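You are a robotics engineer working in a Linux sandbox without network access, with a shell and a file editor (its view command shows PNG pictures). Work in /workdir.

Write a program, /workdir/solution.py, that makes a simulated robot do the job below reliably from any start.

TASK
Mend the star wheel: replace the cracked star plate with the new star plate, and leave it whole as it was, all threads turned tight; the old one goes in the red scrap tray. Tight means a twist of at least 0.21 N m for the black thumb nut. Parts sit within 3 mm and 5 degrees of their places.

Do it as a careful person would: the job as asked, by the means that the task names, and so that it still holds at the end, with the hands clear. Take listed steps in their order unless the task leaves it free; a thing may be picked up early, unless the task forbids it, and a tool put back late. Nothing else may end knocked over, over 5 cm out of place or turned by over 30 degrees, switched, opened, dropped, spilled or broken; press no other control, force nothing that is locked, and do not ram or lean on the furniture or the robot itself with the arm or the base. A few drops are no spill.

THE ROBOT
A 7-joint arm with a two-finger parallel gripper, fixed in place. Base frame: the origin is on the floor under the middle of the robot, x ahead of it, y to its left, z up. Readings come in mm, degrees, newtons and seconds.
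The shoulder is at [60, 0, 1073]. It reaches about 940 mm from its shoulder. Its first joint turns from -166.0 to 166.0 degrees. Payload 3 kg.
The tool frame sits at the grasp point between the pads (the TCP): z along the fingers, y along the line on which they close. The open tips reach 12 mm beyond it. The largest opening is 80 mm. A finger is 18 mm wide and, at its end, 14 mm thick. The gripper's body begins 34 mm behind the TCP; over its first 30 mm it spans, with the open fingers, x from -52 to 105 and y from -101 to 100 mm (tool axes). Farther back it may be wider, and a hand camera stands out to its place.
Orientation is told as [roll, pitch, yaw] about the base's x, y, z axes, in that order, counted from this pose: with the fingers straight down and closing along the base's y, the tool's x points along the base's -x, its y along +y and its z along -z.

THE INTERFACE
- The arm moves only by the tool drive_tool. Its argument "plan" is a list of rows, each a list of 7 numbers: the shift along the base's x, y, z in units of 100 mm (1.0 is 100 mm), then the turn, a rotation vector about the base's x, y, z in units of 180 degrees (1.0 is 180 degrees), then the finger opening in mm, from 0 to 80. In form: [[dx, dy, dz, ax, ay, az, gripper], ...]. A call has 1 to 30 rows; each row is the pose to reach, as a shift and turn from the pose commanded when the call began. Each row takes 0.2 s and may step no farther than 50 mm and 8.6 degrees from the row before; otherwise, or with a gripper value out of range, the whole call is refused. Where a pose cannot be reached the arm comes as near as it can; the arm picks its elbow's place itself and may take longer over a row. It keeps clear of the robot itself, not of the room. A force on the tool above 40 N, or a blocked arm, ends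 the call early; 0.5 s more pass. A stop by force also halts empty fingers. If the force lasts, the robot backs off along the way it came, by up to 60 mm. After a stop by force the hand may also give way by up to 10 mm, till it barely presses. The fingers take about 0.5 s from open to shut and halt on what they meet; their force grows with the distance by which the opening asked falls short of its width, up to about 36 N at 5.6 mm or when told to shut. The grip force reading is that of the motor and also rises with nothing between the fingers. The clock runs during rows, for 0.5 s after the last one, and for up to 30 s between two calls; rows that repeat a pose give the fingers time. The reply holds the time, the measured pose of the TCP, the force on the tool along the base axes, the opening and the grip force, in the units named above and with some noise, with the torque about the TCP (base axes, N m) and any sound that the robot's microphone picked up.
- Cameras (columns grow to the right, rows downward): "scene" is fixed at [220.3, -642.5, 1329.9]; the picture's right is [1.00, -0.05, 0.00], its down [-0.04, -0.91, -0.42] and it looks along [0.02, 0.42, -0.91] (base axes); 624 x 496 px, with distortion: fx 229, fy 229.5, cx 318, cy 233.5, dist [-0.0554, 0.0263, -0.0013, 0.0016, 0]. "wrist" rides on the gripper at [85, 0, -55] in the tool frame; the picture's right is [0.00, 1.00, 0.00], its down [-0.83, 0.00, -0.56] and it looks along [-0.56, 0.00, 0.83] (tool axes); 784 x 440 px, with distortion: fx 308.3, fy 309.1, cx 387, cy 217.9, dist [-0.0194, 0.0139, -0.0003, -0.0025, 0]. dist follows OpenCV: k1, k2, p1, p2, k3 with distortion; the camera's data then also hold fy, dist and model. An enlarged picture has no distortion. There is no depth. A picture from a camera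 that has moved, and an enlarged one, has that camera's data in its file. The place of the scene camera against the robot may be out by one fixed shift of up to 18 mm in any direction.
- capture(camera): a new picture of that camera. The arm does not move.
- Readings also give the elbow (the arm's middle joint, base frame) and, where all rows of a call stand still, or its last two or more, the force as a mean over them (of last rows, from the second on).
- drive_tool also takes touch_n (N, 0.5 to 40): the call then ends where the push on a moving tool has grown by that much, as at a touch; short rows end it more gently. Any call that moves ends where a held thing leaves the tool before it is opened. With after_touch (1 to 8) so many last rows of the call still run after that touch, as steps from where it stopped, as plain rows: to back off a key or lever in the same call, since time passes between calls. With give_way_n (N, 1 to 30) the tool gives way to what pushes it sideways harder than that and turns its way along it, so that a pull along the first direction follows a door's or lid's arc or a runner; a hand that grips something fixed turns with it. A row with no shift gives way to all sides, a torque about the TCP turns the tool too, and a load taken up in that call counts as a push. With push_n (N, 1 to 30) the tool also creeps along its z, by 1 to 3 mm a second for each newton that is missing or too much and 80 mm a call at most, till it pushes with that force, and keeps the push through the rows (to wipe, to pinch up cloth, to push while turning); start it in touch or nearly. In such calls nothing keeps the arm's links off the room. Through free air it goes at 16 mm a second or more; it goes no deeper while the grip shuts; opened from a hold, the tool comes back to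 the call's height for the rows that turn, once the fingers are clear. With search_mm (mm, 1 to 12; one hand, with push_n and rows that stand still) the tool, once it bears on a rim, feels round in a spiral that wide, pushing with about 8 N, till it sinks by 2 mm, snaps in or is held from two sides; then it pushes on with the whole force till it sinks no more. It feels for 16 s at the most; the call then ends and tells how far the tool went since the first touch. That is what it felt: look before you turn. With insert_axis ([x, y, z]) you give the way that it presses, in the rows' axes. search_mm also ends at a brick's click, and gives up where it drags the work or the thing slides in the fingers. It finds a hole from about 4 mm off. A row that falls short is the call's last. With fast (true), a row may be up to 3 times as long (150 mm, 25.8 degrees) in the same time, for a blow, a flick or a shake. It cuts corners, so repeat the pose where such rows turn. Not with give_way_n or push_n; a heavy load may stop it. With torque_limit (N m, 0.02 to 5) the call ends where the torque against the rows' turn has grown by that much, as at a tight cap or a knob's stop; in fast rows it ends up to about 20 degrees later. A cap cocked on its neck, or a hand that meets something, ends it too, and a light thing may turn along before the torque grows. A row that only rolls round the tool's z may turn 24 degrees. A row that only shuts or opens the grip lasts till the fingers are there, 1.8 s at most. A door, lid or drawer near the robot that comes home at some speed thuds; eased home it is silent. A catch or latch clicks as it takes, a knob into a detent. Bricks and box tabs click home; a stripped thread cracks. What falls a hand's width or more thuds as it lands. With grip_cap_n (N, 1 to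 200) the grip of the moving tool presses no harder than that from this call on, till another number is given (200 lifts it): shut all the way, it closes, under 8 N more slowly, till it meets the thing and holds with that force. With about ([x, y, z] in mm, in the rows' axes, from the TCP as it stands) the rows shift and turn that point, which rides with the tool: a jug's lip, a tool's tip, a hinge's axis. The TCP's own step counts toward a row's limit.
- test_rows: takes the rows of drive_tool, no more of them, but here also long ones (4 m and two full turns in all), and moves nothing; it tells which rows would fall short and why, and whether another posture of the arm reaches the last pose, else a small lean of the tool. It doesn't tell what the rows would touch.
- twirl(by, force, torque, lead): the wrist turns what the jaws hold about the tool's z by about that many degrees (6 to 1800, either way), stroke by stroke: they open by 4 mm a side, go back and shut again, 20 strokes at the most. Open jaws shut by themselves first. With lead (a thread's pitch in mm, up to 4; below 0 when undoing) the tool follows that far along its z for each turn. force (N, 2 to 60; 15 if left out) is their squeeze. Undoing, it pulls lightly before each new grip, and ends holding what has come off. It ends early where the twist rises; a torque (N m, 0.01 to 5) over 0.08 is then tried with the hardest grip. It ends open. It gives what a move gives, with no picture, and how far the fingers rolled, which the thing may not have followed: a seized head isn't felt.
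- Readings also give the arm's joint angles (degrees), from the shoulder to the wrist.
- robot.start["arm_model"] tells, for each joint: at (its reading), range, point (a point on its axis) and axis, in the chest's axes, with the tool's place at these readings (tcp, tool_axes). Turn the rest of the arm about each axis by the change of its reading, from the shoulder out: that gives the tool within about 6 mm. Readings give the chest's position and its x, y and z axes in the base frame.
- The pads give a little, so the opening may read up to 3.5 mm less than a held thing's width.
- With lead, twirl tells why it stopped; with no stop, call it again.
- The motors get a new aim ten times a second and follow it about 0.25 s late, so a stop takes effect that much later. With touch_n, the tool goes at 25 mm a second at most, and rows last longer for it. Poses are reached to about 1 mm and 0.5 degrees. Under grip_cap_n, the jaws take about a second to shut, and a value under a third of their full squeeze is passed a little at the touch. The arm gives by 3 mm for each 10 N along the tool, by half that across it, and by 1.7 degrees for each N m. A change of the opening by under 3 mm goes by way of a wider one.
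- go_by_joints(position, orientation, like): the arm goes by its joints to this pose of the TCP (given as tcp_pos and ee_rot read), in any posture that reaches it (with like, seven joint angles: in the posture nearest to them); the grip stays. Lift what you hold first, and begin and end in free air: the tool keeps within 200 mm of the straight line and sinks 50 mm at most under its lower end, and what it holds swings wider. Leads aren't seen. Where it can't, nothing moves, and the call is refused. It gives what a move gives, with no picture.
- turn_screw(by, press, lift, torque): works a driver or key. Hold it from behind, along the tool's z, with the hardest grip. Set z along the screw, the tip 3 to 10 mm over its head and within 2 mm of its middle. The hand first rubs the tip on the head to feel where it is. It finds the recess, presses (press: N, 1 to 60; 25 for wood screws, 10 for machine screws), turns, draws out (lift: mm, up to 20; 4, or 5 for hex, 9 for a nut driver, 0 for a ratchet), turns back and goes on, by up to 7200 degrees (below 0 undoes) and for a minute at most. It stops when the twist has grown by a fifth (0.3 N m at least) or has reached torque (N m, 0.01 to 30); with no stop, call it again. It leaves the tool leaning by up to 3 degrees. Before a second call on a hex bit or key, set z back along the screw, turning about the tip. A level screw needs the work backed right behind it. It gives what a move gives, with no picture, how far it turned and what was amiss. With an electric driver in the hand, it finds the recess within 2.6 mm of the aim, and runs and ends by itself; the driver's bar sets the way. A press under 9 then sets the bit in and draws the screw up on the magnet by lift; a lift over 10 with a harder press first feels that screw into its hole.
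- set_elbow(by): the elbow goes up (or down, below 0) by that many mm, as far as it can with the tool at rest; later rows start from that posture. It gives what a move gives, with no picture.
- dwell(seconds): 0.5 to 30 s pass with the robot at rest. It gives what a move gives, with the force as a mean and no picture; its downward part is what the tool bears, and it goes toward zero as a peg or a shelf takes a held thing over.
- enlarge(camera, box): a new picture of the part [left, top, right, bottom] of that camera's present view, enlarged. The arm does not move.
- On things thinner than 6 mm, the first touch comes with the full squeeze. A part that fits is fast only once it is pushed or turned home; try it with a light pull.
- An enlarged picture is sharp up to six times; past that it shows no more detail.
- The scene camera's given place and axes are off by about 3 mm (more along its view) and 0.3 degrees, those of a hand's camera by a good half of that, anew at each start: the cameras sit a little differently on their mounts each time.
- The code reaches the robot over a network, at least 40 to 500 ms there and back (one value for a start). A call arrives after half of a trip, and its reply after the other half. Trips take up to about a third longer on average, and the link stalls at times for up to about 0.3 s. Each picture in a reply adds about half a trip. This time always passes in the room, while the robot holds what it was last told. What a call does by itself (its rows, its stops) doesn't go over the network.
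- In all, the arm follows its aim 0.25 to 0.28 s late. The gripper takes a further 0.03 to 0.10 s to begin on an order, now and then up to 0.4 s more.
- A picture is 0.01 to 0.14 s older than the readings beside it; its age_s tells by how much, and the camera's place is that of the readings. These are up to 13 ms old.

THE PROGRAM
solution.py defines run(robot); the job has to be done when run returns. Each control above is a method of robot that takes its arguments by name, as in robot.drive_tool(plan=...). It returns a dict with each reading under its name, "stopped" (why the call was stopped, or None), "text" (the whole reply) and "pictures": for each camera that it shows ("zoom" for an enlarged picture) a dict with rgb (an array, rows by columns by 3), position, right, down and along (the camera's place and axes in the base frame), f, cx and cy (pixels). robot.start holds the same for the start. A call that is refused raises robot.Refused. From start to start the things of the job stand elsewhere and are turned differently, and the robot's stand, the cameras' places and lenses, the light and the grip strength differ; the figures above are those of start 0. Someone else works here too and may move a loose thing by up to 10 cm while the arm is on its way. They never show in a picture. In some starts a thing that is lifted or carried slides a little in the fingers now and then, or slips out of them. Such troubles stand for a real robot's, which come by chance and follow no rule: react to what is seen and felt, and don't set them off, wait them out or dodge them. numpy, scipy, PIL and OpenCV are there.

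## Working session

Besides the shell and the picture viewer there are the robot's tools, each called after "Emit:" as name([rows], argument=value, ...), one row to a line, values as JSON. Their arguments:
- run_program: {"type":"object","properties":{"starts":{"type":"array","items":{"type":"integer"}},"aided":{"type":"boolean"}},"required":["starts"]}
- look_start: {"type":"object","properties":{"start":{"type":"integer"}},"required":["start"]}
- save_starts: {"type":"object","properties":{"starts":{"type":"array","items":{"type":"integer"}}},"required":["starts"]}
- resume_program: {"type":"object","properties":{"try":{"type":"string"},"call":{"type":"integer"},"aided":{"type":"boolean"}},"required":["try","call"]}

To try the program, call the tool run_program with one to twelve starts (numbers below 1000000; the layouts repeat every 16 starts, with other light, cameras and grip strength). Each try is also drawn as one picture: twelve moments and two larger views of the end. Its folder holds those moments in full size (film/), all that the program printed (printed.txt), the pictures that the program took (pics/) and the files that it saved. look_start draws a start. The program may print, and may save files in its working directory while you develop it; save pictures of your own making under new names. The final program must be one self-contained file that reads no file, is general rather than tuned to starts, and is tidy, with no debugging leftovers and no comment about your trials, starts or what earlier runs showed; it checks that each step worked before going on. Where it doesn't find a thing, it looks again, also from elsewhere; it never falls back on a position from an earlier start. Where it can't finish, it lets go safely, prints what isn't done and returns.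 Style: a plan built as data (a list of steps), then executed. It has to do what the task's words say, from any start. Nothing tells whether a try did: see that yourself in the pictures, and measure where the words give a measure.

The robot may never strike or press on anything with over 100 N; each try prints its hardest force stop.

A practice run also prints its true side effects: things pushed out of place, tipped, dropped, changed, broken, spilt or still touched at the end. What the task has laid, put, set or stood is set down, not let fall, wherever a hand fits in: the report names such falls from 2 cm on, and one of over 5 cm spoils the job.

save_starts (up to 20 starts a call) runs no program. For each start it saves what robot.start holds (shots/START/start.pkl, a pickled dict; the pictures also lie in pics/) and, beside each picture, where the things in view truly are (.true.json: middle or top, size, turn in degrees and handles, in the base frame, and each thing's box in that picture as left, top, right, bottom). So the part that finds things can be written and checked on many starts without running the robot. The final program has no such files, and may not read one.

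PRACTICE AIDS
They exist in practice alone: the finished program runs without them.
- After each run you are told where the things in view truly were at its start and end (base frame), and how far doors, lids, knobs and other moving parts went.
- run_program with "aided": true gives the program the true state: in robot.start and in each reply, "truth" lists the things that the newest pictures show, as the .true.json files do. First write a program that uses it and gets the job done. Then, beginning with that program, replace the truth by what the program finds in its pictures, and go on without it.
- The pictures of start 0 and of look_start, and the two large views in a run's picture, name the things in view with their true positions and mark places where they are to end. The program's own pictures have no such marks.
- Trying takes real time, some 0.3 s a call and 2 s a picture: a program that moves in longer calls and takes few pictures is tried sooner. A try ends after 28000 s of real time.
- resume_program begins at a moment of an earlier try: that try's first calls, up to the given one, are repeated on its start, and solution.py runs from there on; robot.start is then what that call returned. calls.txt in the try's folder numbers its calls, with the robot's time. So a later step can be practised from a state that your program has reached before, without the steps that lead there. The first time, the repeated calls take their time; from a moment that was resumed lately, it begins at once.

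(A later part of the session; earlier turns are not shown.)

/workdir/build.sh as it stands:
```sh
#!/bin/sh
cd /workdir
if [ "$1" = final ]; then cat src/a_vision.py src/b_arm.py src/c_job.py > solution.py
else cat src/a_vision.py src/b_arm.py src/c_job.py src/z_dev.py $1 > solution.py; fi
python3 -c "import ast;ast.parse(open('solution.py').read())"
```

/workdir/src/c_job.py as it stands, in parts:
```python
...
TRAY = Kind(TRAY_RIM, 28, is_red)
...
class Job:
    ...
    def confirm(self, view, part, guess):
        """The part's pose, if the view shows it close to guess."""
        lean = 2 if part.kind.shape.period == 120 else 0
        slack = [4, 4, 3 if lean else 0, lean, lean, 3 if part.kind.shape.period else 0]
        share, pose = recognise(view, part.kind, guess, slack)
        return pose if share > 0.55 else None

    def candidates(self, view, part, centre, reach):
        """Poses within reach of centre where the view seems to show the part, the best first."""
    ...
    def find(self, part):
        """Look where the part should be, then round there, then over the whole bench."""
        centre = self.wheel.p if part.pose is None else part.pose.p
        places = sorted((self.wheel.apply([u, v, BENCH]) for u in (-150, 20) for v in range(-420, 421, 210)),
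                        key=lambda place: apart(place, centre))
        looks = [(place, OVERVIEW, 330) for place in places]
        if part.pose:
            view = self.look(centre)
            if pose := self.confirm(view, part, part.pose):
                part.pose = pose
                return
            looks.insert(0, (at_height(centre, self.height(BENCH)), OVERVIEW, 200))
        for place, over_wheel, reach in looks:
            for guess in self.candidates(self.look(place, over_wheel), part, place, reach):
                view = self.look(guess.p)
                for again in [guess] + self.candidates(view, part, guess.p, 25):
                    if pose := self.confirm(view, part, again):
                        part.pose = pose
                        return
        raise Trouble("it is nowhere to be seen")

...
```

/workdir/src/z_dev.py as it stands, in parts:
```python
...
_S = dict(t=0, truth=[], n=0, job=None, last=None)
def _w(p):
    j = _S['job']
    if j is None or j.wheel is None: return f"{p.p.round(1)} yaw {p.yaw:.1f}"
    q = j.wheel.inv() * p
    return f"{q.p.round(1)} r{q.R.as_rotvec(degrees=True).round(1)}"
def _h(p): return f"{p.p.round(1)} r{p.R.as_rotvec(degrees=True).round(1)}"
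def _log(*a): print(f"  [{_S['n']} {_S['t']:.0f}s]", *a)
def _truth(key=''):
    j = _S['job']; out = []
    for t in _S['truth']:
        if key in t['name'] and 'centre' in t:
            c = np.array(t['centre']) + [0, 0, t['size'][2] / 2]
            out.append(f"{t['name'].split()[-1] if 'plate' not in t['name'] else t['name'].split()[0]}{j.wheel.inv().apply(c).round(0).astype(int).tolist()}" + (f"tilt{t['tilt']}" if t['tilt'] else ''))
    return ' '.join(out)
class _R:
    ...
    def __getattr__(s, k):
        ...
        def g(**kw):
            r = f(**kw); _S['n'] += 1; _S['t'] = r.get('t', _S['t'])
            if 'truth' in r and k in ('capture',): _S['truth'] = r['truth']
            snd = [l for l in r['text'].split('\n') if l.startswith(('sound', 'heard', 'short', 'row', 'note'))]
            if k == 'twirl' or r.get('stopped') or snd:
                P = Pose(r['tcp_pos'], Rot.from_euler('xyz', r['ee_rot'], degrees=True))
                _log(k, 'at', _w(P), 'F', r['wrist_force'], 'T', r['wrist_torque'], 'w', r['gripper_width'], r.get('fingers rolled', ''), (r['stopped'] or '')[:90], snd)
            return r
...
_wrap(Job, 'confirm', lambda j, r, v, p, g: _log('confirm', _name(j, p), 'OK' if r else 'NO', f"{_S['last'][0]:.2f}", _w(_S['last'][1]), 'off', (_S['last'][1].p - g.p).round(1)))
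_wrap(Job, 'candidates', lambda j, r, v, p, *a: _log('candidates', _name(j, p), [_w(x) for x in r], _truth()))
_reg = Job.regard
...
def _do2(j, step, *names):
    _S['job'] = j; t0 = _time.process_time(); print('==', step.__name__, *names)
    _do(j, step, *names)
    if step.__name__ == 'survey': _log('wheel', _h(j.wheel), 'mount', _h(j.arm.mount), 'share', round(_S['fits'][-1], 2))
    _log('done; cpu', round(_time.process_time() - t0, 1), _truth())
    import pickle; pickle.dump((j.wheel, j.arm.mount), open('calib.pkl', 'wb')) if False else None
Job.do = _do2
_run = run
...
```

Emit:
run_program(starts=[0,13,14], aided=true)

```text
start 0: the program ran to its end; ended at 229 s after 57 calls; force stops 0; side effects: none; picture: runs/014_start0/film.png
truly, at the start (base frame, mm): new star plate middle [693.0, -382.0, 763.0], turned -123.0 degrees; spacer middle [456.0, -572.0, 806.0], turned -135.0 degrees; white star plate middle [491.0, -562.0, 831.0], turned -135.0 degrees; black thumb nut middle [518.0, -588.0, 844.0], turned -135.0 degrees; black thumb nut middle [501.0, -526.0, 844.0], turned -135.0 degrees; black thumb nut middle [456.0, -572.0, 844.0], turned -135.0 degrees; cracked star plate middle [491.0, -562.0, 781.0], turned -135.0 degrees; red scrap tray top [297.0, -750.0, 744.0], turned -135.0 degrees
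truly, at the end (base frame, mm): new star plate middle [693.0, -382.0, 763.0], turned -123.0 degrees; spacer middle [518.0, -588.0, 806.0], turned -135.0 degrees; spacer middle [501.0, -526.0, 806.0], turned -135.0 degrees; spacer middle [456.0, -572.0, 806.0], turned -135.0 degrees; white star plate middle [491.0, -562.0, 831.0], turned -135.0 degrees; black thumb nut middle [379.0, -463.0, 748.0], turned -137.0 degrees; black thumb nut middle [501.0, -526.0, 844.0], turned -135.0 degrees; black thumb nut middle [456.0, -572.0, 844.0], turned -135.0 degrees; cracked star plate middle [491.0, -562.0, 781.0], turned -135.0 degrees; red scrap tray top [297.0, -750.0, 744.0], turned -135.0 degrees; scrap tray middle [297.0, -750.0, 754.0], turned -135.0 degrees
-1.6  0. ]
  [20 25s] done; cpu 0.9 new[16, 270, -68] spacer[-18, -32, -10] white[0, 0, 0] nut[37, 1, 16] nut[-19, 33, 16] nut[-18, -32, 16] cracked[0, 0, -50] tray[-6, -270, -68]
== locate new plate
  [22 28s] candidates new plate ['[ 14.8 270.4 -68. ] r[  0.   0. 132.]'] new[16, 270, -68] spacer[37, 1, -10] white[0, 0, 0] nut[37, 1, 16] nut[-19, 33, 16] nut[-18, -32, 16] cracked[0, 0, -50] tray[-6, -270, -68] leaflet[304, 98, 170]
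  [24 33s] candidates new plate ['[ 16.5 269.8 -68. ] r[  0.   0. 132.]'] new[16, 270, -68] spacer[37, 1, -10] spacer[-19, 33, -10] white[0, 0, 0] nut[37, 1, 16] nut[-19, 33, 16] nut[-18, -32, 16] cracked[0, 0, -50] leaflet[304, 98, 170]
  [24 33s] confirm new plate OK 0.96 [ 16.5 269.8 -68. ] r[  0.2   0.2 132. ] off [ 0.8 -1.6 -0. ]
  [24 33s] done; cpu 2.6 new[16, 270, -68] spacer[37, 1, -10] spacer[-19, 33, -10] white[0, 0, 0] nut[37, 1, 16] nut[-19, 33, 16] nut[-18, -32, 16] cracked[0, 0, -50] leaflet[304, 98, 170]
== lay_aside nut 1
  [26 36s] berth white plate [-149.  151.  -96.]
  [26 36s] berth nut 1 [-150.   -8.  -96.]
  [28 38s] confirm nut 1 OK 0.69 [37.  -0.3 16. ] r[0. 0. 0.] off [-0.2 -0.2  0. ]
  [31 41s] confirm nut 1 OK 0.70 [36.7 -0.  16. ] r[ 0.  0. -0.] off [-0.2  0.2  0. ]
  [37 112s] twirl at [36.6 -0.3 18.6] r[   0.5   -0.6 -159.3] F [0.1, -0.2, -0.5] T [0.03, 0.01, -0.03] w 42.4 -920.0  []
  [38 185s] twirl at [36.7  0.1 22.3] r[   0.4    0.9 -158.5] F [0.5, -0.7, -0.5] T [0.03, -0.02, 0.01] w 42.4 -900.0  []
  [39 202s] twirl at [37.5  0.  27.2] r[   0.5    1.4 -168.5] F [0.7, -1.2, 0.3] T [-0.01, 0.01, -0.01] w 27.4 -170.0 it has come off its thread and is still held []
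  [39 202s] hold nut 1 w 27.4 [-0.  -0.   1.5] r[0. 0. 0.]
  [42 204s] regard [ 0.4  0.1 -0.1] r[0.  6.4 0. ] share 0.68/0.73 was [-0.  -0.   1.5] r[0. 0. 0.] w 27.2
  [45 212s] regard [ 0.6 -0.1  0.1] r[ 0.  -0.2  0. ] share 0.64/0.80 was [ 0.4  0.1 -0.1] r[0.  6.4 0. ] w 27.2
  [48 216s] regard [ 0.4 -0.   0.4] r[ 0.  -0.1  0. ] share 0.80/0.80 was [ 0.6 -0.1  0.1] r[ 0.  -0.2  0. ] w 27.2
  [54 224s] drive_tool at [-150.2   -8.3  -80.2] r[0.1 0.1 0.2] F [0.4, 0.1, -0.5] T [0.0, 0.04, 0.02] w 27.2  stopped in row 8: the force on the tool changed by as much as was asked; the commanded pos []
  [54 224s] down: dz 0.1 part at [-149.8   -8.3  -79.9] r[ 0.1 -0.   0.3]
  [57 229s] done; cpu 4.0 new[16, 270, -68] white[0, 0, 0] nut[-151, -7, -44] nut[-19, 33, 16] nut[-18, -32, 16] cracked[0, 0, -50] tray[-6, -270, -68]
The wheel is mended.

start 13: the program ran to its end; ended at 259 s after 59 calls; force stops 0; side effects: none; picture: runs/014_start13/film.png
truly, at the start (base frame, mm): new star plate middle [240.0, 622.0, 763.0], turned -33.0 degrees; spacer middle [447.0, 447.0, 806.0], turned -45.0 degrees; white star plate middle [421.0, 421.0, 831.0], turned -45.0 degrees; black thumb nut middle [447.0, 447.0, 844.0], turned -45.0 degrees; black thumb nut middle [385.0, 430.0, 844.0], turned -45.0 degrees; black thumb nut middle [430.0, 385.0, 844.0], turned -45.0 degrees; cracked star plate middle [421.0, 421.0, 781.0], turned -45.0 degrees; red scrap tray top [608.0, 226.0, 744.0], turned -45.0 degrees; scrap tray middle [608.0, 226.0, 754.0], turned -45.0 degrees
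truly, at the end (base frame, mm): new star plate middle [240.0, 622.0, 763.0], turned -33.0 degrees; spacer middle [447.0, 447.0, 806.0], turned -45.0 degrees; spacer middle [385.0, 430.0, 806.0], turned -45.0 degrees; spacer middle [430.0, 385.0, 806.0], turned -45.0 degrees; white star plate middle [421.0, 421.0, 831.0], turned -45.0 degrees; black thumb nut middle [320.0, 309.0, 748.0], turned 133.0 degrees; black thumb nut middle [385.0, 430.0, 844.0], turned -45.0 degrees; black thumb nut middle [430.0, 385.0, 844.0], turned -45.0 degrees; cracked star plate middle [421.0, 421.0, 781.0], turned -45.0 degrees; red scrap tray top [608.0, 226.0, 744.0], turned -45.0 degrees; scrap tray middle [608.0, 226.0, 754.0], turned -45.0 degrees
, -69]
  [24 34s] confirm tray OK 0.99 [  -6.1 -269.3  -68. ] r[0. 0. 0.] off [-1.3  0.1  0. ]
  [24 34s] done; cpu 1.4 new[13, 270, -69] spacer[37, 0, -11] spacer[-19, -32, -11] white[0, 0, -1] nut[37, 0, 15] nut[-19, 32, 15] nut[-19, -32, 15] cracked[0, 0, -51] tray[-4, -270, -69]
== locate new plate
  [26 37s] candidates new plate ['[ 15.9 271.9 -68. ] r[ 0.  0. 12.]'] new[13, 270, -69] spacer[37, 0, -11] white[0, 0, -1] nut[37, 0, 15] nut[-19, 32, 15] nut[-19, -32, 15] cracked[0, 0, -51] tray[-4, -270, -69]
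  [29 43s] candidates new plate ['[ 13.9 269.4 -68. ] r[ 0.   0.  11.9]'] new[13, 270, -69] white[0, 0, -1] nut[37, 0, 15] nut[-19, 32, 15] nut[-19, -32, 15] cracked[0, 0, -51] leaflet[341, 158, 169]
  [29 43s] confirm new plate OK 0.98 [ 14.1 269.3 -68.3] r[ 0.5  0.1 12.1] off [ 0.5 -3.2 -0.3]
  [29 43s] done; cpu 2.4 new[13, 270, -69] white[0, 0, -1] nut[37, 0, 15] nut[-19, 32, 15] nut[-19, -32, 15] cracked[0, 0, -51] leaflet[341, 158, 169]
== lay_aside nut 1
  [31 47s] berth white plate [-151.  149.  -96.]
  [31 47s] berth nut 1 [-150.   -9.  -96.]
  [33 50s] confirm nut 1 OK 0.63 [37.1 -0.7 16. ] r[0. 0. 0.] off [ 0.5 -0.5  0. ]
  [36 52s] confirm nut 1 OK 0.75 [37.5 -0.7 16. ] r[0. 0. 0.] off [ 0.8 -0.1  0. ]
  [39 123s] twirl at [37.   0.4 18.5] r[  -0.6   -1.1 -129.2] F [0.4, 1.3, -0.8] T [0.0, 0.01, -0.02] w 42.1 -950.0  []
  [40 197s] twirl at [36.9  0.4 23.4] r[   0.2   -1.2 -128.4] F [0.0, 0.2, 0.1] T [0.04, 0.0, 0.01] w 42.0 -900.0  []
  [41 228s] twirl at [36.7  0.9 30.9] r[   0.1   -1.5 -128.6] F [-0.7, 0.8, -0.7] T [-0.02, -0.02, 0.03] w 27.1 -360.0 it has come off its thread and is still held []
  [41 228s] hold nut 1 w 27.1 [0.  0.  1.5] r[0. 0. 0.]
  [44 230s] regard [-0.3 -1.2 -2.4] r[0.  4.5 0. ] share 0.16/0.71 was [0.  0.  1.5] r[0. 0. 0.] w 26.8
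  [47 240s] regard [-0.5 -1.1 -1.9] r[ 0.3 -0.9  0. ] share 0.67/0.75 was [-0.3 -1.2 -2.4] r[0.  4.5 0. ] w 26.8
  [50 245s] regard [-1.  -1.1 -1.6] r[ 0.4 -0.7 -0. ] share 0.71/0.71 was [-0.5 -1.1 -1.9] r[ 0.3 -0.9  0. ] w 26.8
  [56 253s] drive_tool at [-149.1   -8.9  -78. ] r[-0.6  0.7  0.2] F [-0.6, 0.4, -0.6] T [-0.01, 0.01, -0.01] w 26.8  stopped in row 8: the force on the tool changed by as much as was asked; the commanded pos []
  [56 253s] down: dz 0.4 part at [-150.1  -10.   -79.6] r[-0.2 -0.   0.2]
  [59 259s] done; cpu 4.0 new[13, 270, -69] white[0, 0, -1] nut[-149, -9, -46]tilt1 nut[-19, 32, 15] nut[-19, -32, 15] cracked[0, 0, -51] tray[-4, -270, -69]
The wheel is mended.

start 14: the program ran to its end; ended at 232 s after 54 calls; force stops 0; side effects: none; picture: runs/014_start14/film.png
truly, at the start (base frame, mm): new star plate middle [810.0, 320.0, 763.0], turned -78.0 degrees; spacer middle [832.0, 50.0, 806.0], turned -90.0 degrees; spacer middle [776.0, 18.0, 806.0], turned -90.0 degrees; white star plate middle [795.0, 50.0, 831.0], turned -90.0 degrees; black thumb nut middle [832.0, 50.0, 844.0], turned -90.0 degrees; black thumb nut middle [776.0, 82.0, 844.0], turned -90.0 degrees; black thumb nut middle [776.0, 18.0, 844.0], turned -90.0 degrees; cracked star plate middle [795.0, 50.0, 781.0], turned -90.0 degrees; red scrap tray top [790.0, -220.0, 744.0], turned -90.0 degrees
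truly, at the end (base frame, mm): new star plate middle [810.0, 320.0, 763.0], turned -78.0 degrees; spacer middle [777.0, 18.0, 806.0], turned -90.0 degrees; white star plate middle [795.0, 50.0, 831.0], turned -90.0 degrees; black thumb nut middle [659.0, -14.0, 748.0], turned -95.0 degrees; black thumb nut middle [776.0, 82.0, 844.0], turned -90.0 degrees; black thumb nut middle [776.0, 18.0, 844.0], turned -90.0 degrees; cracked star plate middle [795.0, 50.0, 781.0], turned -90.0 degrees; red scrap tray top [790.0, -220.0, 744.0], turned -90.0 degrees; scrap tray middle [790.0, -220.0, 754.0], turned -90.0 degrees
 [20 27s] done; cpu 0.7 new[15, 270, -68] spacer[37, 0, -10] spacer[-19, -32, -10] white[0, 0, 0] nut[37, 0, 16] nut[-19, 32, 16] nut[-19, -32, 16] cracked[0, 0, -50] tray[-5, -270, -68]
== locate new plate
  [22 30s] candidates new plate ['[ 14.2 271.3 -68. ] r[ 0.   0.  11.9]'] new[15, 270, -68] spacer[37, 0, -10] white[0, 0, 0] nut[37, 0, 16] nut[-19, 32, 16] nut[-19, -32, 16] cracked[0, 0, -50] tray[-5, -270, -68] leaflet[279, 170, 170]
  [24 34s] candidates new plate ['[ 15.5 269.7 -68. ] r[ 0.  0. 12.]'] new[15, 270, -68] spacer[37, 0, -10] spacer[-19, 32, -10] white[0, 0, 0] nut[37, 0, 16] nut[-19, 32, 16] nut[-19, -32, 16] cracked[0, 0, -50] leaflet[279, 170, 170]
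  [24 34s] confirm new plate OK 0.98 [ 15.4 269.7 -67.8] r[ 0.3  0.3 12.1] off [ 1.2 -1.6  0.2]
  [24 34s] done; cpu 2.4 new[15, 270, -68] spacer[37, 0, -10] spacer[-19, 32, -10] white[0, 0, 0] nut[37, 0, 16] nut[-19, 32, 16] nut[-19, -32, 16] cracked[0, 0, -50] leaflet[279, 170, 170]
== lay_aside nut 1
  [26 37s] berth white plate [-148.  152.  -96.]
  [26 37s] berth nut 1 [-136.  -64.  -96.]
  [28 40s] confirm nut 1 OK 0.78 [36.6 -0.3 16. ] r[0. 0. 0.] off [-0.4 -0.3  0. ]
  [31 42s] confirm nut 1 OK 0.82 [37.8 -0.5 16. ] r[0. 0. 0.] off [ 0.8 -0.5  0. ]
  [34 111s] twirl at [36.7 -0.  18.5] r[   0.6    0.  -149.8] F [0.6, -0.6, -1.0] T [0.0, 0.03, -0.04] w 42.2 -930.0  []
  [35 186s] twirl at [36.9 -0.1 22.4] r[   0.1    1.3 -149.7] F [-0.5, 0.1, -0.7] T [0.0, -0.01, 0.01] w 42.1 -900.0  []
  [36 203s] twirl at [36.3  0.3 28.5] r[   0.     1.  -149.8] F [0.2, -0.9, 0.6] T [-0.01, 0.01, 0.03] w 27.1 -180.0 it has come off its thread and is still held []
  [36 203s] hold nut 1 w 27.1 [-0.  -0.   1.5] r[0. 0. 0.]
  [39 206s] regard [-1.8 -0.4  1.5] r[0.  2.9 0. ] share 0.66/0.67 was [-0.  -0.   1.5] r[0. 0. 0.] w 26.9
  [42 214s] regard [-0.4 -0.6  0.2] r[0.1 0.4 0. ] share 0.63/0.76 was [-1.8 -0.4  1.5] r[0.  2.9 0. ] w 26.9
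  [45 219s] regard [-0.4 -0.6  0.1] r[0.2 0.2 0. ] share 0.79/0.79 was [-0.4 -0.6  0.2] r[0.1 0.4 0. ] w 26.9
  [51 227s] drive_tool at [-135.4  -63.1  -79.6] r[-0.2 -0.4 -0. ] F [0.8, -0.1, -0.8] T [0.02, 0.0, -0.02] w 26.9  stopped in row 8: the force on the tool changed by as much as was asked; the commanded pos []
  [51 227s] down: dz 0.5 part at [-135.8  -63.7  -79.5] r[-0.  -0.2 -0. ]
  [54 232s] done; cpu 4.2 new[15, 270, -68] white[0, 0, 0] nut[-136, -63, -46]tilt1 nut[-19, 32, 16] nut[-19, -32, 16] cracked[0, 0, -50] tray[-5, -270, -68]
The wheel is mended.
```

```bash
cd /workdir; for d in runs/014_*; do echo $d; cut -c1-260 $d/printed.txt; done
```

```text
runs/014_start0
== survey
  [16 20s] wheel [ 491.3 -562.3  835.6] r[  0.    0.  -44.7] mount [-87.7   0.9  57.5] r[107.7 108.   33.3] share 0.86
  [16 20s] done; cpu 2.1 new[16, 270, -68] spacer[37, 1, -10] white[0, 0, 0] nut[37, 1, 16] nut[-19, 33, 16] nut[-18, -32, 16] cracked[0, 0, -50] tray[-6, -270, -68] leaflet[304, 98, 170]
== locate tray
  [18 22s] candidates tray ['[  -7.  -240.5  -68. ] r[ 0.   0.  89.9]'] new[16, 270, -68] spacer[37, 1, -10] white[0, 0, 0] nut[37, 1, 16] nut[-19, 33, 16] nut[-18, -32, 16] cracked[0, 0, -50] tray[-6, -270, -68] leaflet[304, 98, 170]
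  [20 25s] candidates tray ['[  -9.  -267.2  -68. ] r[ 0.   0.  89.9]'] new[16, 270, -68] spacer[-18, -32, -10] white[0, 0, 0] nut[37, 1, 16] nut[-19, 33, 16] nut[-18, -32, 16] cracked[0, 0, -50] tray[-6, -270, -68]
  [20 25s] confirm tray NO 0.52 [  -8.9 -240.2  -68. ] r[ 0.  0. 90.] off [-1.2  1.6  0. ]
  [20 25s] confirm tray OK 0.97 [  -9.  -269.5  -68. ] r[ 0.   0.  89.9] off [-1.6 -1.6  0. ]
  [20 25s] done; cpu 0.9 new[16, 270, -68] spacer[-18, -32, -10] white[0, 0, 0] nut[37, 1, 16] nut[-19, 33, 16] nut[-18, -32, 16] cracked[0, 0, -50] tray[-6, -270, -68]
== locate new plate
  [22 28s] candidates new plate ['[ 14.8 270.4 -68. ] r[  0.   0. 132.]'] new[16, 270, -68] spacer[37, 1, -10] white[0, 0, 0] nut[37, 1, 16] nut[-19, 33, 16] nut[-18, -32, 16] cracked[0, 0, -50] tray[-6, -270, -68] leaflet[304, 98, 170]
  [24 33s] candidates new plate ['[ 16.5 269.8 -68. ] r[  0.   0. 132.]'] new[16, 270, -68] spacer[37, 1, -10] spacer[-19, 33, -10] white[0, 0, 0] nut[37, 1, 16] nut[-19, 33, 16] nut[-18, -32, 16] cracked[0, 0, -50] leaflet[304, 98, 170]
  [24 33s] confirm new plate OK 0.96 [ 16.5 269.8 -68. ] r[  0.2   0.2 132. ] off [ 0.8 -1.6 -0. ]
  [24 33s] done; cpu 2.6 new[16, 270, -68] spacer[37, 1, -10] spacer[-19, 33, -10] white[0, 0, 0] nut[37, 1, 16] nut[-19, 33, 16] nut[-18, -32, 16] cracked[0, 0, -50] leaflet[304, 98, 170]
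== lay_aside nut 1
  [26 36s] berth white plate [-149.  151.  -96.]
  [26 36s] berth nut 1 [-150.   -8.  -96.]
  [28 38s] confirm nut 1 OK 0.69 [37.  -0.3 16. ] r[0. 0. 0.] off [-0.2 -0.2  0. ]
  [31 41s] confirm nut 1 OK 0.70 [36.7 -0.  16. ] r[ 0.  0. -0.] off [-0.2  0.2  0. ]
  [37 112s] twirl at [36.6 -0.3 18.6] r[   0.5   -0.6 -159.3] F [0.1, -0.2, -0.5] T [0.03, 0.01, -0.03] w 42.4 -920.0  []
  [38 185s] twirl at [36.7  0.1 22.3] r[   0.4    0.9 -158.5] F [0.5, -0.7, -0.5] T [0.03, -0.02, 0.01] w 42.4 -900.0  []
  [39 202s] twirl at [37.5  0.  27.2] r[   0.5    1.4 -168.5] F [0.7, -1.2, 0.3] T [-0.01, 0.01, -0.01] w 27.4 -170.0 it has come off its thread and is still held []
  [39 202s] hold nut 1 w 27.4 [-0.  -0.   1.5] r[0. 0. 0.]
  [42 204s] regard [ 0.4  0.1 -0.1] r[0.  6.4 0. ] share 0.68/0.73 was [-0.  -0.   1.5] r[0. 0. 0.] w 27.2
  [45 212s] regard [ 0.6 -0.1  0.1] r[ 0.  -0.2  0. ] share 0.64/0.80 was [ 0.4  0.1 -0.1] r[0.  6.4 0. ] w 27.2
  [48 216s] regard [ 0.4 -0.   0.4] r[ 0.  -0.1  0. ] share 0.80/0.80 was [ 0.6 -0.1  0.1] r[ 0.  -0.2  0. ] w 27.2
  [54 224s] drive_tool at [-150.2   -8.3  -80.2] r[0.1 0.1 0.2] F [0.4, 0.1, -0.5] T [0.0, 0.04, 0.02] w 27.2  stopped in row 8: the force on the tool changed by as much as was asked; the commanded pos []
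  [54 224s] down: dz 0.1 part at [-149.8   -8.3  -79.9] r[ 0.1 -0.   0.3]
  [57 229s] done; cpu 4.0 new[16, 270, -68] white[0, 0, 0] nut[-151, -7, -44] nut[-19, 33, 16] nut[-18, -32, 16] cracked[0, 0, -50] tray[-6, -270, -68]
The wheel is mended.
runs/014_start13
== survey
  [16 22s] wheel [420.7 420.8 836.7] r[ 0.   0.  44.7] mount [-83.1  -0.5  53.2] r[108.1 107.5  33.8] share 0.8
  [16 22s] done; cpu 2.1 new[13, 270, -69] spacer[37, 0, -11] white[0, 0, -1] nut[37, 0, 15] nut[-19, 32, 15] nut[-19, -32, 15] cracked[0, 0, -51] tray[-4, -270, -69] leaflet[341, 158, 169]
== locate tray
  [18 24s] candidates tray ['[ -95.6 -176.6  -68. ] r[  0.    0.  -45.6]'] new[13, 270, -69] spacer[37, 0, -11] white[0, 0, -1] nut[37, 0, 15] nut[-19, 32, 15] nut[-19, -32, 15] cracked[0, 0, -51] tray[-4, -270, -69]
  [20 27s] candidates tray [] new[13, 270, -69] spacer[-19, -32, -11] white[0, 0, -1] nut[37, 0, 15] nut[-19, 32, 15] nut[-19, -32, 15] cracked[0, 0, -51] tray[-4, -270, -69]
  [20 27s] confirm tray NO 0.00 [ -93.9 -177.9  -68. ] r[  0.    0.  -45.3] off [2.2 0.3 0. ]
  [22 30s] candidates tray ['[  -5.2 -270.2  -68. ] r[ 0.  0. -0.]'] new[13, 270, -69] spacer[37, 0, -11] spacer[-19, 32, -11] spacer[-19, -32, -11] white[0, 0, -1] nut[37, 0, 15] nut[-19, 32, 15] nut[-19, -32, 15] cracked[0, 0, -51] tray[-4, -270, -69]
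  [24 34s] candidates tray ['[  -3.2 -268.3  -68. ] r[ 0.   0.  -0.7]'] new[13, 270, -69] spacer[37, 0, -11] spacer[-19, -32, -11] white[0, 0, -1] nut[37, 0, 15] nut[-19, 32, 15] nut[-19, -32, 15] cracked[0, 0, -51] tray[-4, -270, -69]
  [24 34s] confirm tray OK 0.99 [  -6.1 -269.3  -68. ] r[0. 0. 0.] off [-1.3  0.1  0. ]
  [24 34s] done; cpu 1.4 new[13, 270, -69] spacer[37, 0, -11] spacer[-19, -32, -11] white[0, 0, -1] nut[37, 0, 15] nut[-19, 32, 15] nut[-19, -32, 15] cracked[0, 0, -51] tray[-4, -270, -69]
== locate new plate
  [26 37s] candidates new plate ['[ 15.9 271.9 -68. ] r[ 0.  0. 12.]'] new[13, 270, -69] spacer[37, 0, -11] white[0, 0, -1] nut[37, 0, 15] nut[-19, 32, 15] nut[-19, -32, 15] cracked[0, 0, -51] tray[-4, -270, -69]
  [29 43s] candidates new plate ['[ 13.9 269.4 -68. ] r[ 0.   0.  11.9]'] new[13, 270, -69] white[0, 0, -1] nut[37, 0, 15] nut[-19, 32, 15] nut[-19, -32, 15] cracked[0, 0, -51] leaflet[341, 158, 169]
  [29 43s] confirm new plate OK 0.98 [ 14.1 269.3 -68.3] r[ 0.5  0.1 12.1] off [ 0.5 -3.2 -0.3]
  [29 43s] done; cpu 2.4 new[13, 270, -69] white[0, 0, -1] nut[37, 0, 15] nut[-19, 32, 15] nut[-19, -32, 15] cracked[0, 0, -51] leaflet[341, 158, 169]
== lay_aside nut 1
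  [31 47s] berth white plate [-151.  149.  -96.]
  [31 47s] berth nut 1 [-150.   -9.  -96.]
  [33 50s] confirm nut 1 OK 0.63 [37.1 -0.7 16. ] r[0. 0. 0.] off [ 0.5 -0.5  0. ]
  [36 52s] confirm nut 1 OK 0.75 [37.5 -0.7 16. ] r[0. 0. 0.] off [ 0.8 -0.1  0. ]
  [39 123s] twirl at [37.   0.4 18.5] r[  -0.6   -1.1 -129.2] F [0.4, 1.3, -0.8] T [0.0, 0.01, -0.02] w 42.1 -950.0  []
  [40 197s] twirl at [36.9  0.4 23.4] r[   0.2   -1.2 -128.4] F [0.0, 0.2, 0.1] T [0.04, 0.0, 0.01] w 42.0 -900.0  []
  [41 228s] twirl at [36.7  0.9 30.9] r[   0.1   -1.5 -128.6] F [-0.7, 0.8, -0.7] T [-0.02, -0.02, 0.03] w 27.1 -360.0 it has come off its thread and is still held []
  [41 228s] hold nut 1 w 27.1 [0.  0.  1.5] r[0. 0. 0.]
  [44 230s] regard [-0.3 -1.2 -2.4] r[0.  4.5 0. ] share 0.16/0.71 was [0.  0.  1.5] r[0. 0. 0.] w 26.8
  [47 240s] regard [-0.5 -1.1 -1.9] r[ 0.3 -0.9  0. ] share 0.67/0.75 was [-0.3 -1.2 -2.4] r[0.  4.5 0. ] w 26.8
  [50 245s] regard [-1.  -1.1 -1.6] r[ 0.4 -0.7 -0. ] share 0.71/0.71 was [-0.5 -1.1 -1.9] r[ 0.3 -0.9  0. ] w 26.8
  [56 253s] drive_tool at [-149.1   -8.9  -78. ] r[-0.6  0.7  0.2] F [-0.6, 0.4, -0.6] T [-0.01, 0.01, -0.01] w 26.8  stopped in row 8: the force on the tool changed by as much as was asked; the commanded pos []
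  [56 253s] down: dz 0.4 part at [-150.1  -10.   -79.6] r[-0.2 -0.   0.2]
  [59 259s] done; cpu 4.0 new[13, 270, -69] white[0, 0, -1] nut[-149, -9, -46]tilt1 nut[-19, 32, 15] nut[-19, -32, 15] cracked[0, 0, -51] tray[-4, -270, -69]
The wheel is mended.
runs/014_start14
== survey
  [16 22s] wheel [795.1  49.9 835.7] r[0. 0. 0.] mount [-82.9  -1.3  53.9] r[107.9 108.1  33.4] share 0.81
  [16 22s] done; cpu 2.0 new[15, 270, -68] spacer[37, 0, -10] white[0, 0, 0] nut[37, 0, 16] nut[-19, 32, 16] nut[-19, -32, 16] cracked[0, 0, -50] tray[-5, -270, -68] leaflet[279, 170, 170]
== locate tray
  [18 24s] candidates tray ['[  -6.9 -258.2  -68. ] r[0.  0.  0.1]'] new[15, 270, -68] spacer[37, 0, -10] white[0, 0, 0] nut[37, 0, 16] nut[-19, 32, 16] nut[-19, -32, 16] cracked[0, 0, -50] tray[-5, -270, -68] leaflet[279, 170, 170]
  [20 27s] candidates tray ['[  -7.6 -268.6  -68. ] r[0.  0.  0.4]'] new[15, 270, -68] spacer[37, 0, -10] spacer[-19, -32, -10] white[0, 0, 0] nut[37, 0, 16] nut[-19, 32, 16] nut[-19, -32, 16] cracked[0, 0, -50] tray[-5, -270, -68]
  [20 27s] confirm tray NO 0.55 [  -7.6 -258.3  -68. ] r[ 0.   0.  -0.2] off [-0.6 -0.1  0. ]
  [20 27s] confirm tray OK 0.99 [  -7.6 -268.6  -68. ] r[0.  0.  0.4] off [-0.  0.  0.]
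  [20 27s] done; cpu 0.7 new[15, 270, -68] spacer[37, 0, -10] spacer[-19, -32, -10] white[0, 0, 0] nut[37, 0, 16] nut[-19, 32, 16] nut[-19, -32, 16] cracked[0, 0, -50] tray[-5, -270, -68]
== locate new plate
  [22 30s] candidates new plate ['[ 14.2 271.3 -68. ] r[ 0.   0.  11.9]'] new[15, 270, -68] spacer[37, 0, -10] white[0, 0, 0] nut[37, 0, 16] nut[-19, 32, 16] nut[-19, -32, 16] cracked[0, 0, -50] tray[-5, -270, -68] leaflet[279, 170, 170]
  [24 34s] candidates new plate ['[ 15.5 269.7 -68. ] r[ 0.  0. 12.]'] new[15, 270, -68] spacer[37, 0, -10] spacer[-19, 32, -10] white[0, 0, 0] nut[37, 0, 16] nut[-19, 32, 16] nut[-19, -32, 16] cracked[0, 0, -50] leaflet[279, 170, 170]
  [24 34s] confirm new plate OK 0.98 [ 15.4 269.7 -67.8] r[ 0.3  0.3 12.1] off [ 1.2 -1.6  0.2]
  [24 34s] done; cpu 2.4 new[15, 270, -68] spacer[37, 0, -10] spacer[-19, 32, -10] white[0, 0, 0] nut[37, 0, 16] nut[-19, 32, 16] nut[-19, -32, 16] cracked[0, 0, -50] leaflet[279, 170, 170]
== lay_aside nut 1
  [26 37s] berth white plate [-148.  152.  -96.]
  [26 37s] berth nut 1 [-136.  -64.  -96.]
  [28 40s] confirm nut 1 OK 0.78 [36.6 -0.3 16. ] r[0. 0. 0.] off [-0.4 -0.3  0. ]
  [31 42s] confirm nut 1 OK 0.82 [37.8 -0.5 16. ] r[0. 0. 0.] off [ 0.8 -0.5  0. ]
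  [34 111s] twirl at [36.7 -0.  18.5] r[   0.6    0.  -149.8] F [0.6, -0.6, -1.0] T [0.0, 0.03, -0.04] w 42.2 -930.0  []
  [35 186s] twirl at [36.9 -0.1 22.4] r[   0.1    1.3 -149.7] F [-0.5, 0.1, -0.7] T [0.0, -0.01, 0.01] w 42.1 -900.0  []
  [36 203s] twirl at [36.3  0.3 28.5] r[   0.     1.  -149.8] F [0.2, -0.9, 0.6] T [-0.01, 0.01, 0.03] w 27.1 -180.0 it has come off its thread and is still held []
  [36 203s] hold nut 1 w 27.1 [-0.  -0.   1.5] r[0. 0. 0.]
  [39 206s] regard [-1.8 -0.4  1.5] r[0.  2.9 0. ] share 0.66/0.67 was [-0.  -0.   1.5] r[0. 0. 0.] w 26.9
  [42 214s] regard [-0.4 -0.6  0.2] r[0.1 0.4 0. ] share 0.63/0.76 was [-1.8 -0.4  1.5] r[0.  2.9 0. ] w 26.9
  [45 219s] regard [-0.4 -0.6  0.1] r[0.2 0.2 0. ] share 0.79/0.79 was [-0.4 -0.6  0.2] r[0.1 0.4 0. ] w 26.9
  [51 227s] drive_tool at [-135.4  -63.1  -79.6] r[-0.2 -0.4 -0. ] F [0.8, -0.1, -0.8] T [0.02, 0.0, -0.02] w 26.9  stopped in row 8: the force on the tool changed by as much as was asked; the commanded pos []
  [51 227s] down: dz 0.5 part at [-135.8  -63.7  -79.5] r[-0.  -0.2 -0. ]
  [54 232s] done; cpu 4.2 new[15, 270, -68] white[0, 0, 0] nut[-136, -63, -46]tilt1 nut[-19, 32, 16] nut[-19, -32, 16] cracked[0, 0, -50] tray[-5, -270, -68]
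The wheel is mended.
```

```bash
cd /workdir; python3 - <<'E'
s=open('src/z_dev.py').read()
s=s.replace('''def _log(*a): print(f"  [{_S['n']} {_S['t']:.0f}s]", *a)''','''_print = print
def _file(*a):
    with open('log.txt', 'a') as f: _print(*a, file=f)
def print(*a): _file('PRINT', *a); _print(*a)
def _log(*a): _file(f"  [{_S['n']} {_S['t']:.0f}s]", *a)''')
s=s.replace("print('==', step.__name__, *names)","_file('==', step.__name__, *names)")
s=s.replace("[_w(x) for x in r], _truth()))","[_w(x) for x in r]))")
s=s.replace("    import pickle; pickle.dump((j.wheel, j.arm.mount), open('calib.pkl', 'wb')) if False else None\n","")
s=s.replace("(r['stopped'] or '')[:90], snd)","(r['stopped'] or '').replace('the force on the tool changed by as much as was asked','TOUCH').split('; the commanded')[0][:120], snd or '')")
open('src/z_dev.py','w').write(s)
s=open('src/c_job.py').read()
s=s.replace('''                for again in [guess] + self.candidates(view, part, guess.p, 25):
                    if pose := self.confirm(view, part, again):
                        part.pose = pose
                        return''','''                for again in self.candidates(view, part, guess.p, 45)[:1]:
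                    if pose := self.confirm(view, part, again):
                        part.pose = pose
                        return''')
s=s.replace("return pose if share > 0.55 else None","return pose if share > (0.7 if part.kind is TRAY else 0.55) else None")
open('src/c_job.py','w').write(s)
E
./build.sh
```

```text
(no output)
```

Emit:
run_program(starts=[1,0,13,14], aided=true)

```text
start 1: the program ran to its end; ended at 1751 s after 520 calls; force stops 0; side effects: none; picture: runs/015_start1/film.png
truly, at the start (base frame, mm): new star plate middle [382.0, 764.0, 763.0], turned -33.0 degrees; spacer middle [572.0, 527.0, 806.0], turned -45.0 degrees; white star plate middle [562.0, 562.0, 831.0], turned -45.0 degrees; black thumb nut middle [588.0, 588.0, 844.0], turned -45.0 degrees; black thumb nut middle [526.0, 572.0, 844.0], turned -45.0 degrees; black thumb nut middle [572.0, 527.0, 844.0], turned -45.0 degrees; cracked star plate middle [562.0, 562.0, 781.0], turned -45.0 degrees; red scrap tray top [749.0, 368.0, 744.0], turned -45.0 degrees
truly, at the end (base frame, mm): new star plate middle [562.0, 563.0, 781.0], turned -45.0 degrees; spacer middle [588.0, 589.0, 806.0], turned -46.0 degrees; white star plate middle [562.0, 562.0, 831.0], turned -44.0 degrees; black thumb nut middle [588.0, 588.0, 844.0], turned 151.0 degrees; black thumb nut middle [526.0, 572.0, 844.0], turned 148.0 degrees; black thumb nut middle [572.0, 527.0, 844.0], turned 96.0 degrees; cracked star plate middle [747.0, 367.0, 749.0], turned -45.0 degrees; red scrap tray top [749.0, 368.0, 744.0], turned -45.0 degrees; scrap tray middle [749.0, 368.0, 754.0], turned -45.0 degrees
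nut 1 is tight: 0.39 N m
nut 2 is tight: 0.43 N m
nut 3 is tight: 0.40 N m
The wheel is mended.

start 0: the program ran to its end; ended at 1542 s after 522 calls; force stops 0; side effects: none; picture: runs/015_start0/film.png
truly, at the start (base frame, mm): new star plate middle [693.0, -382.0, 763.0], turned -123.0 degrees; spacer middle [456.0, -572.0, 806.0], turned -135.0 degrees; white star plate middle [491.0, -562.0, 831.0], turned -135.0 degrees; black thumb nut middle [518.0, -588.0, 844.0], turned -135.0 degrees; black thumb nut middle [501.0, -526.0, 844.0], turned -135.0 degrees; black thumb nut middle [456.0, -572.0, 844.0], turned -135.0 degrees; cracked star plate middle [491.0, -562.0, 781.0], turned -135.0 degrees; red scrap tray top [297.0, -750.0, 744.0], turned -135.0 degrees
truly, at the end (base frame, mm): new star plate middle [492.0, -563.0, 781.0], turned -135.0 degrees; spacer middle [518.0, -588.0, 806.0], turned -135.0 degrees; white star plate middle [491.0, -562.0, 831.0], turned -135.0 degrees; black thumb nut middle [518.0, -588.0, 844.0], turned 65.0 degrees; black thumb nut middle [501.0, -526.0, 844.0], turned -82.0 degrees; black thumb nut middle [456.0, -572.0, 844.0], turned 64.0 degrees; cracked star plate middle [301.0, -755.0, 749.0], turned -135.0 degrees; red scrap tray top [296.0, -751.0, 744.0], turned -135.0 degrees; scrap tray middle [296.0, -751.0, 754.0], turned -135.0 degrees; leaflet middle [776.0, -707.0, 873.0], turned -146.0 degrees
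nut 1 is tight: 0.42 N m
nut 2 is tight: 0.41 N m
nut 3 is tight: 0.42 N m
The wheel is mended.

start 13: the program ran to its end; ended at 1612 s after 511 calls; force stops 0; side effects: none; picture: runs/015_start13/film.png
truly, at the start (base frame, mm): new star plate middle [240.0, 622.0, 763.0], turned -33.0 degrees; spacer middle [447.0, 447.0, 806.0], turned -45.0 degrees; white star plate middle [421.0, 421.0, 831.0], turned -45.0 degrees; black thumb nut middle [447.0, 447.0, 844.0], turned -45.0 degrees; black thumb nut middle [385.0, 430.0, 844.0], turned -45.0 degrees; black thumb nut middle [430.0, 385.0, 844.0], turned -45.0 degrees; cracked star plate middle [421.0, 421.0, 781.0], turned -45.0 degrees; red scrap tray top [608.0, 226.0, 744.0], turned -45.0 degrees; scrap tray middle [608.0, 226.0, 754.0], turned -45.0 degrees
truly, at the end (base frame, mm): new star plate middle [421.0, 420.0, 781.0], turned -45.0 degrees; spacer middle [446.0, 446.0, 806.0], turned -45.0 degrees; white star plate middle [421.0, 421.0, 831.0], turned -45.0 degrees; black thumb nut middle [447.0, 447.0, 844.0], turned 152.0 degrees; black thumb nut middle [385.0, 430.0, 844.0], turned 150.0 degrees; black thumb nut middle [430.0, 385.0, 844.0], turned 155.0 degrees; cracked star plate middle [606.0, 224.0, 749.0], turned -45.0 degrees; red scrap tray top [608.0, 226.0, 744.0], turned -45.0 degrees; scrap tray middle [608.0, 226.0, 754.0], turned -45.0 degrees
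nut 1 is tight: 0.40 N m
nut 2 is tight: 0.47 N m
nut 3 is tight: 0.37 N m
The wheel is mended.

start 14: the program ran to its end; ended at 1781 s after 560 calls; force stops 0; side effects: none; picture: runs/015_start14/film.png
truly, at the start (base frame, mm): new star plate middle [810.0, 320.0, 763.0], turned -78.0 degrees; spacer middle [832.0, 50.0, 806.0], turned -90.0 degrees; spacer middle [776.0, 18.0, 806.0], turned -90.0 degrees; white star plate middle [795.0, 50.0, 831.0], turned -90.0 degrees; black thumb nut middle [832.0, 50.0, 844.0], turned -90.0 degrees; black thumb nut middle [776.0, 82.0, 844.0], turned -90.0 degrees; black thumb nut middle [776.0, 18.0, 844.0], turned -90.0 degrees; cracked star plate middle [795.0, 50.0, 781.0], turned -90.0 degrees; red scrap tray top [790.0, -220.0, 744.0], turned -90.0 degrees
truly, at the end (base frame, mm): new star plate middle [795.0, 50.0, 781.0], turned -91.0 degrees; spacer middle [831.0, 50.0, 806.0], turned -89.0 degrees; white star plate middle [795.0, 51.0, 831.0], turned -90.0 degrees; black thumb nut middle [832.0, 50.0, 844.0], turned 110.0 degrees; black thumb nut middle [776.0, 82.0, 844.0], turned 108.0 degrees; black thumb nut middle [777.0, 18.0, 844.0], turned 106.0 degrees; cracked star plate middle [788.0, -219.0, 749.0], turned -90.0 degrees; red scrap tray top [790.0, -222.0, 744.0], turned -90.0 degrees; scrap tray middle [790.0, -222.0, 754.0], turned -90.0 degrees; leaflet middle [1074.0, 220.0, 873.0], turned -89.0 degrees
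mount spacer 2: it rests 3.7 mm too high
nut 1 is tight: 0.39 N m
nut 2 is tight: 0.36 N m
nut 3 is tight: 0.45 N m
The wheel is mended.
```

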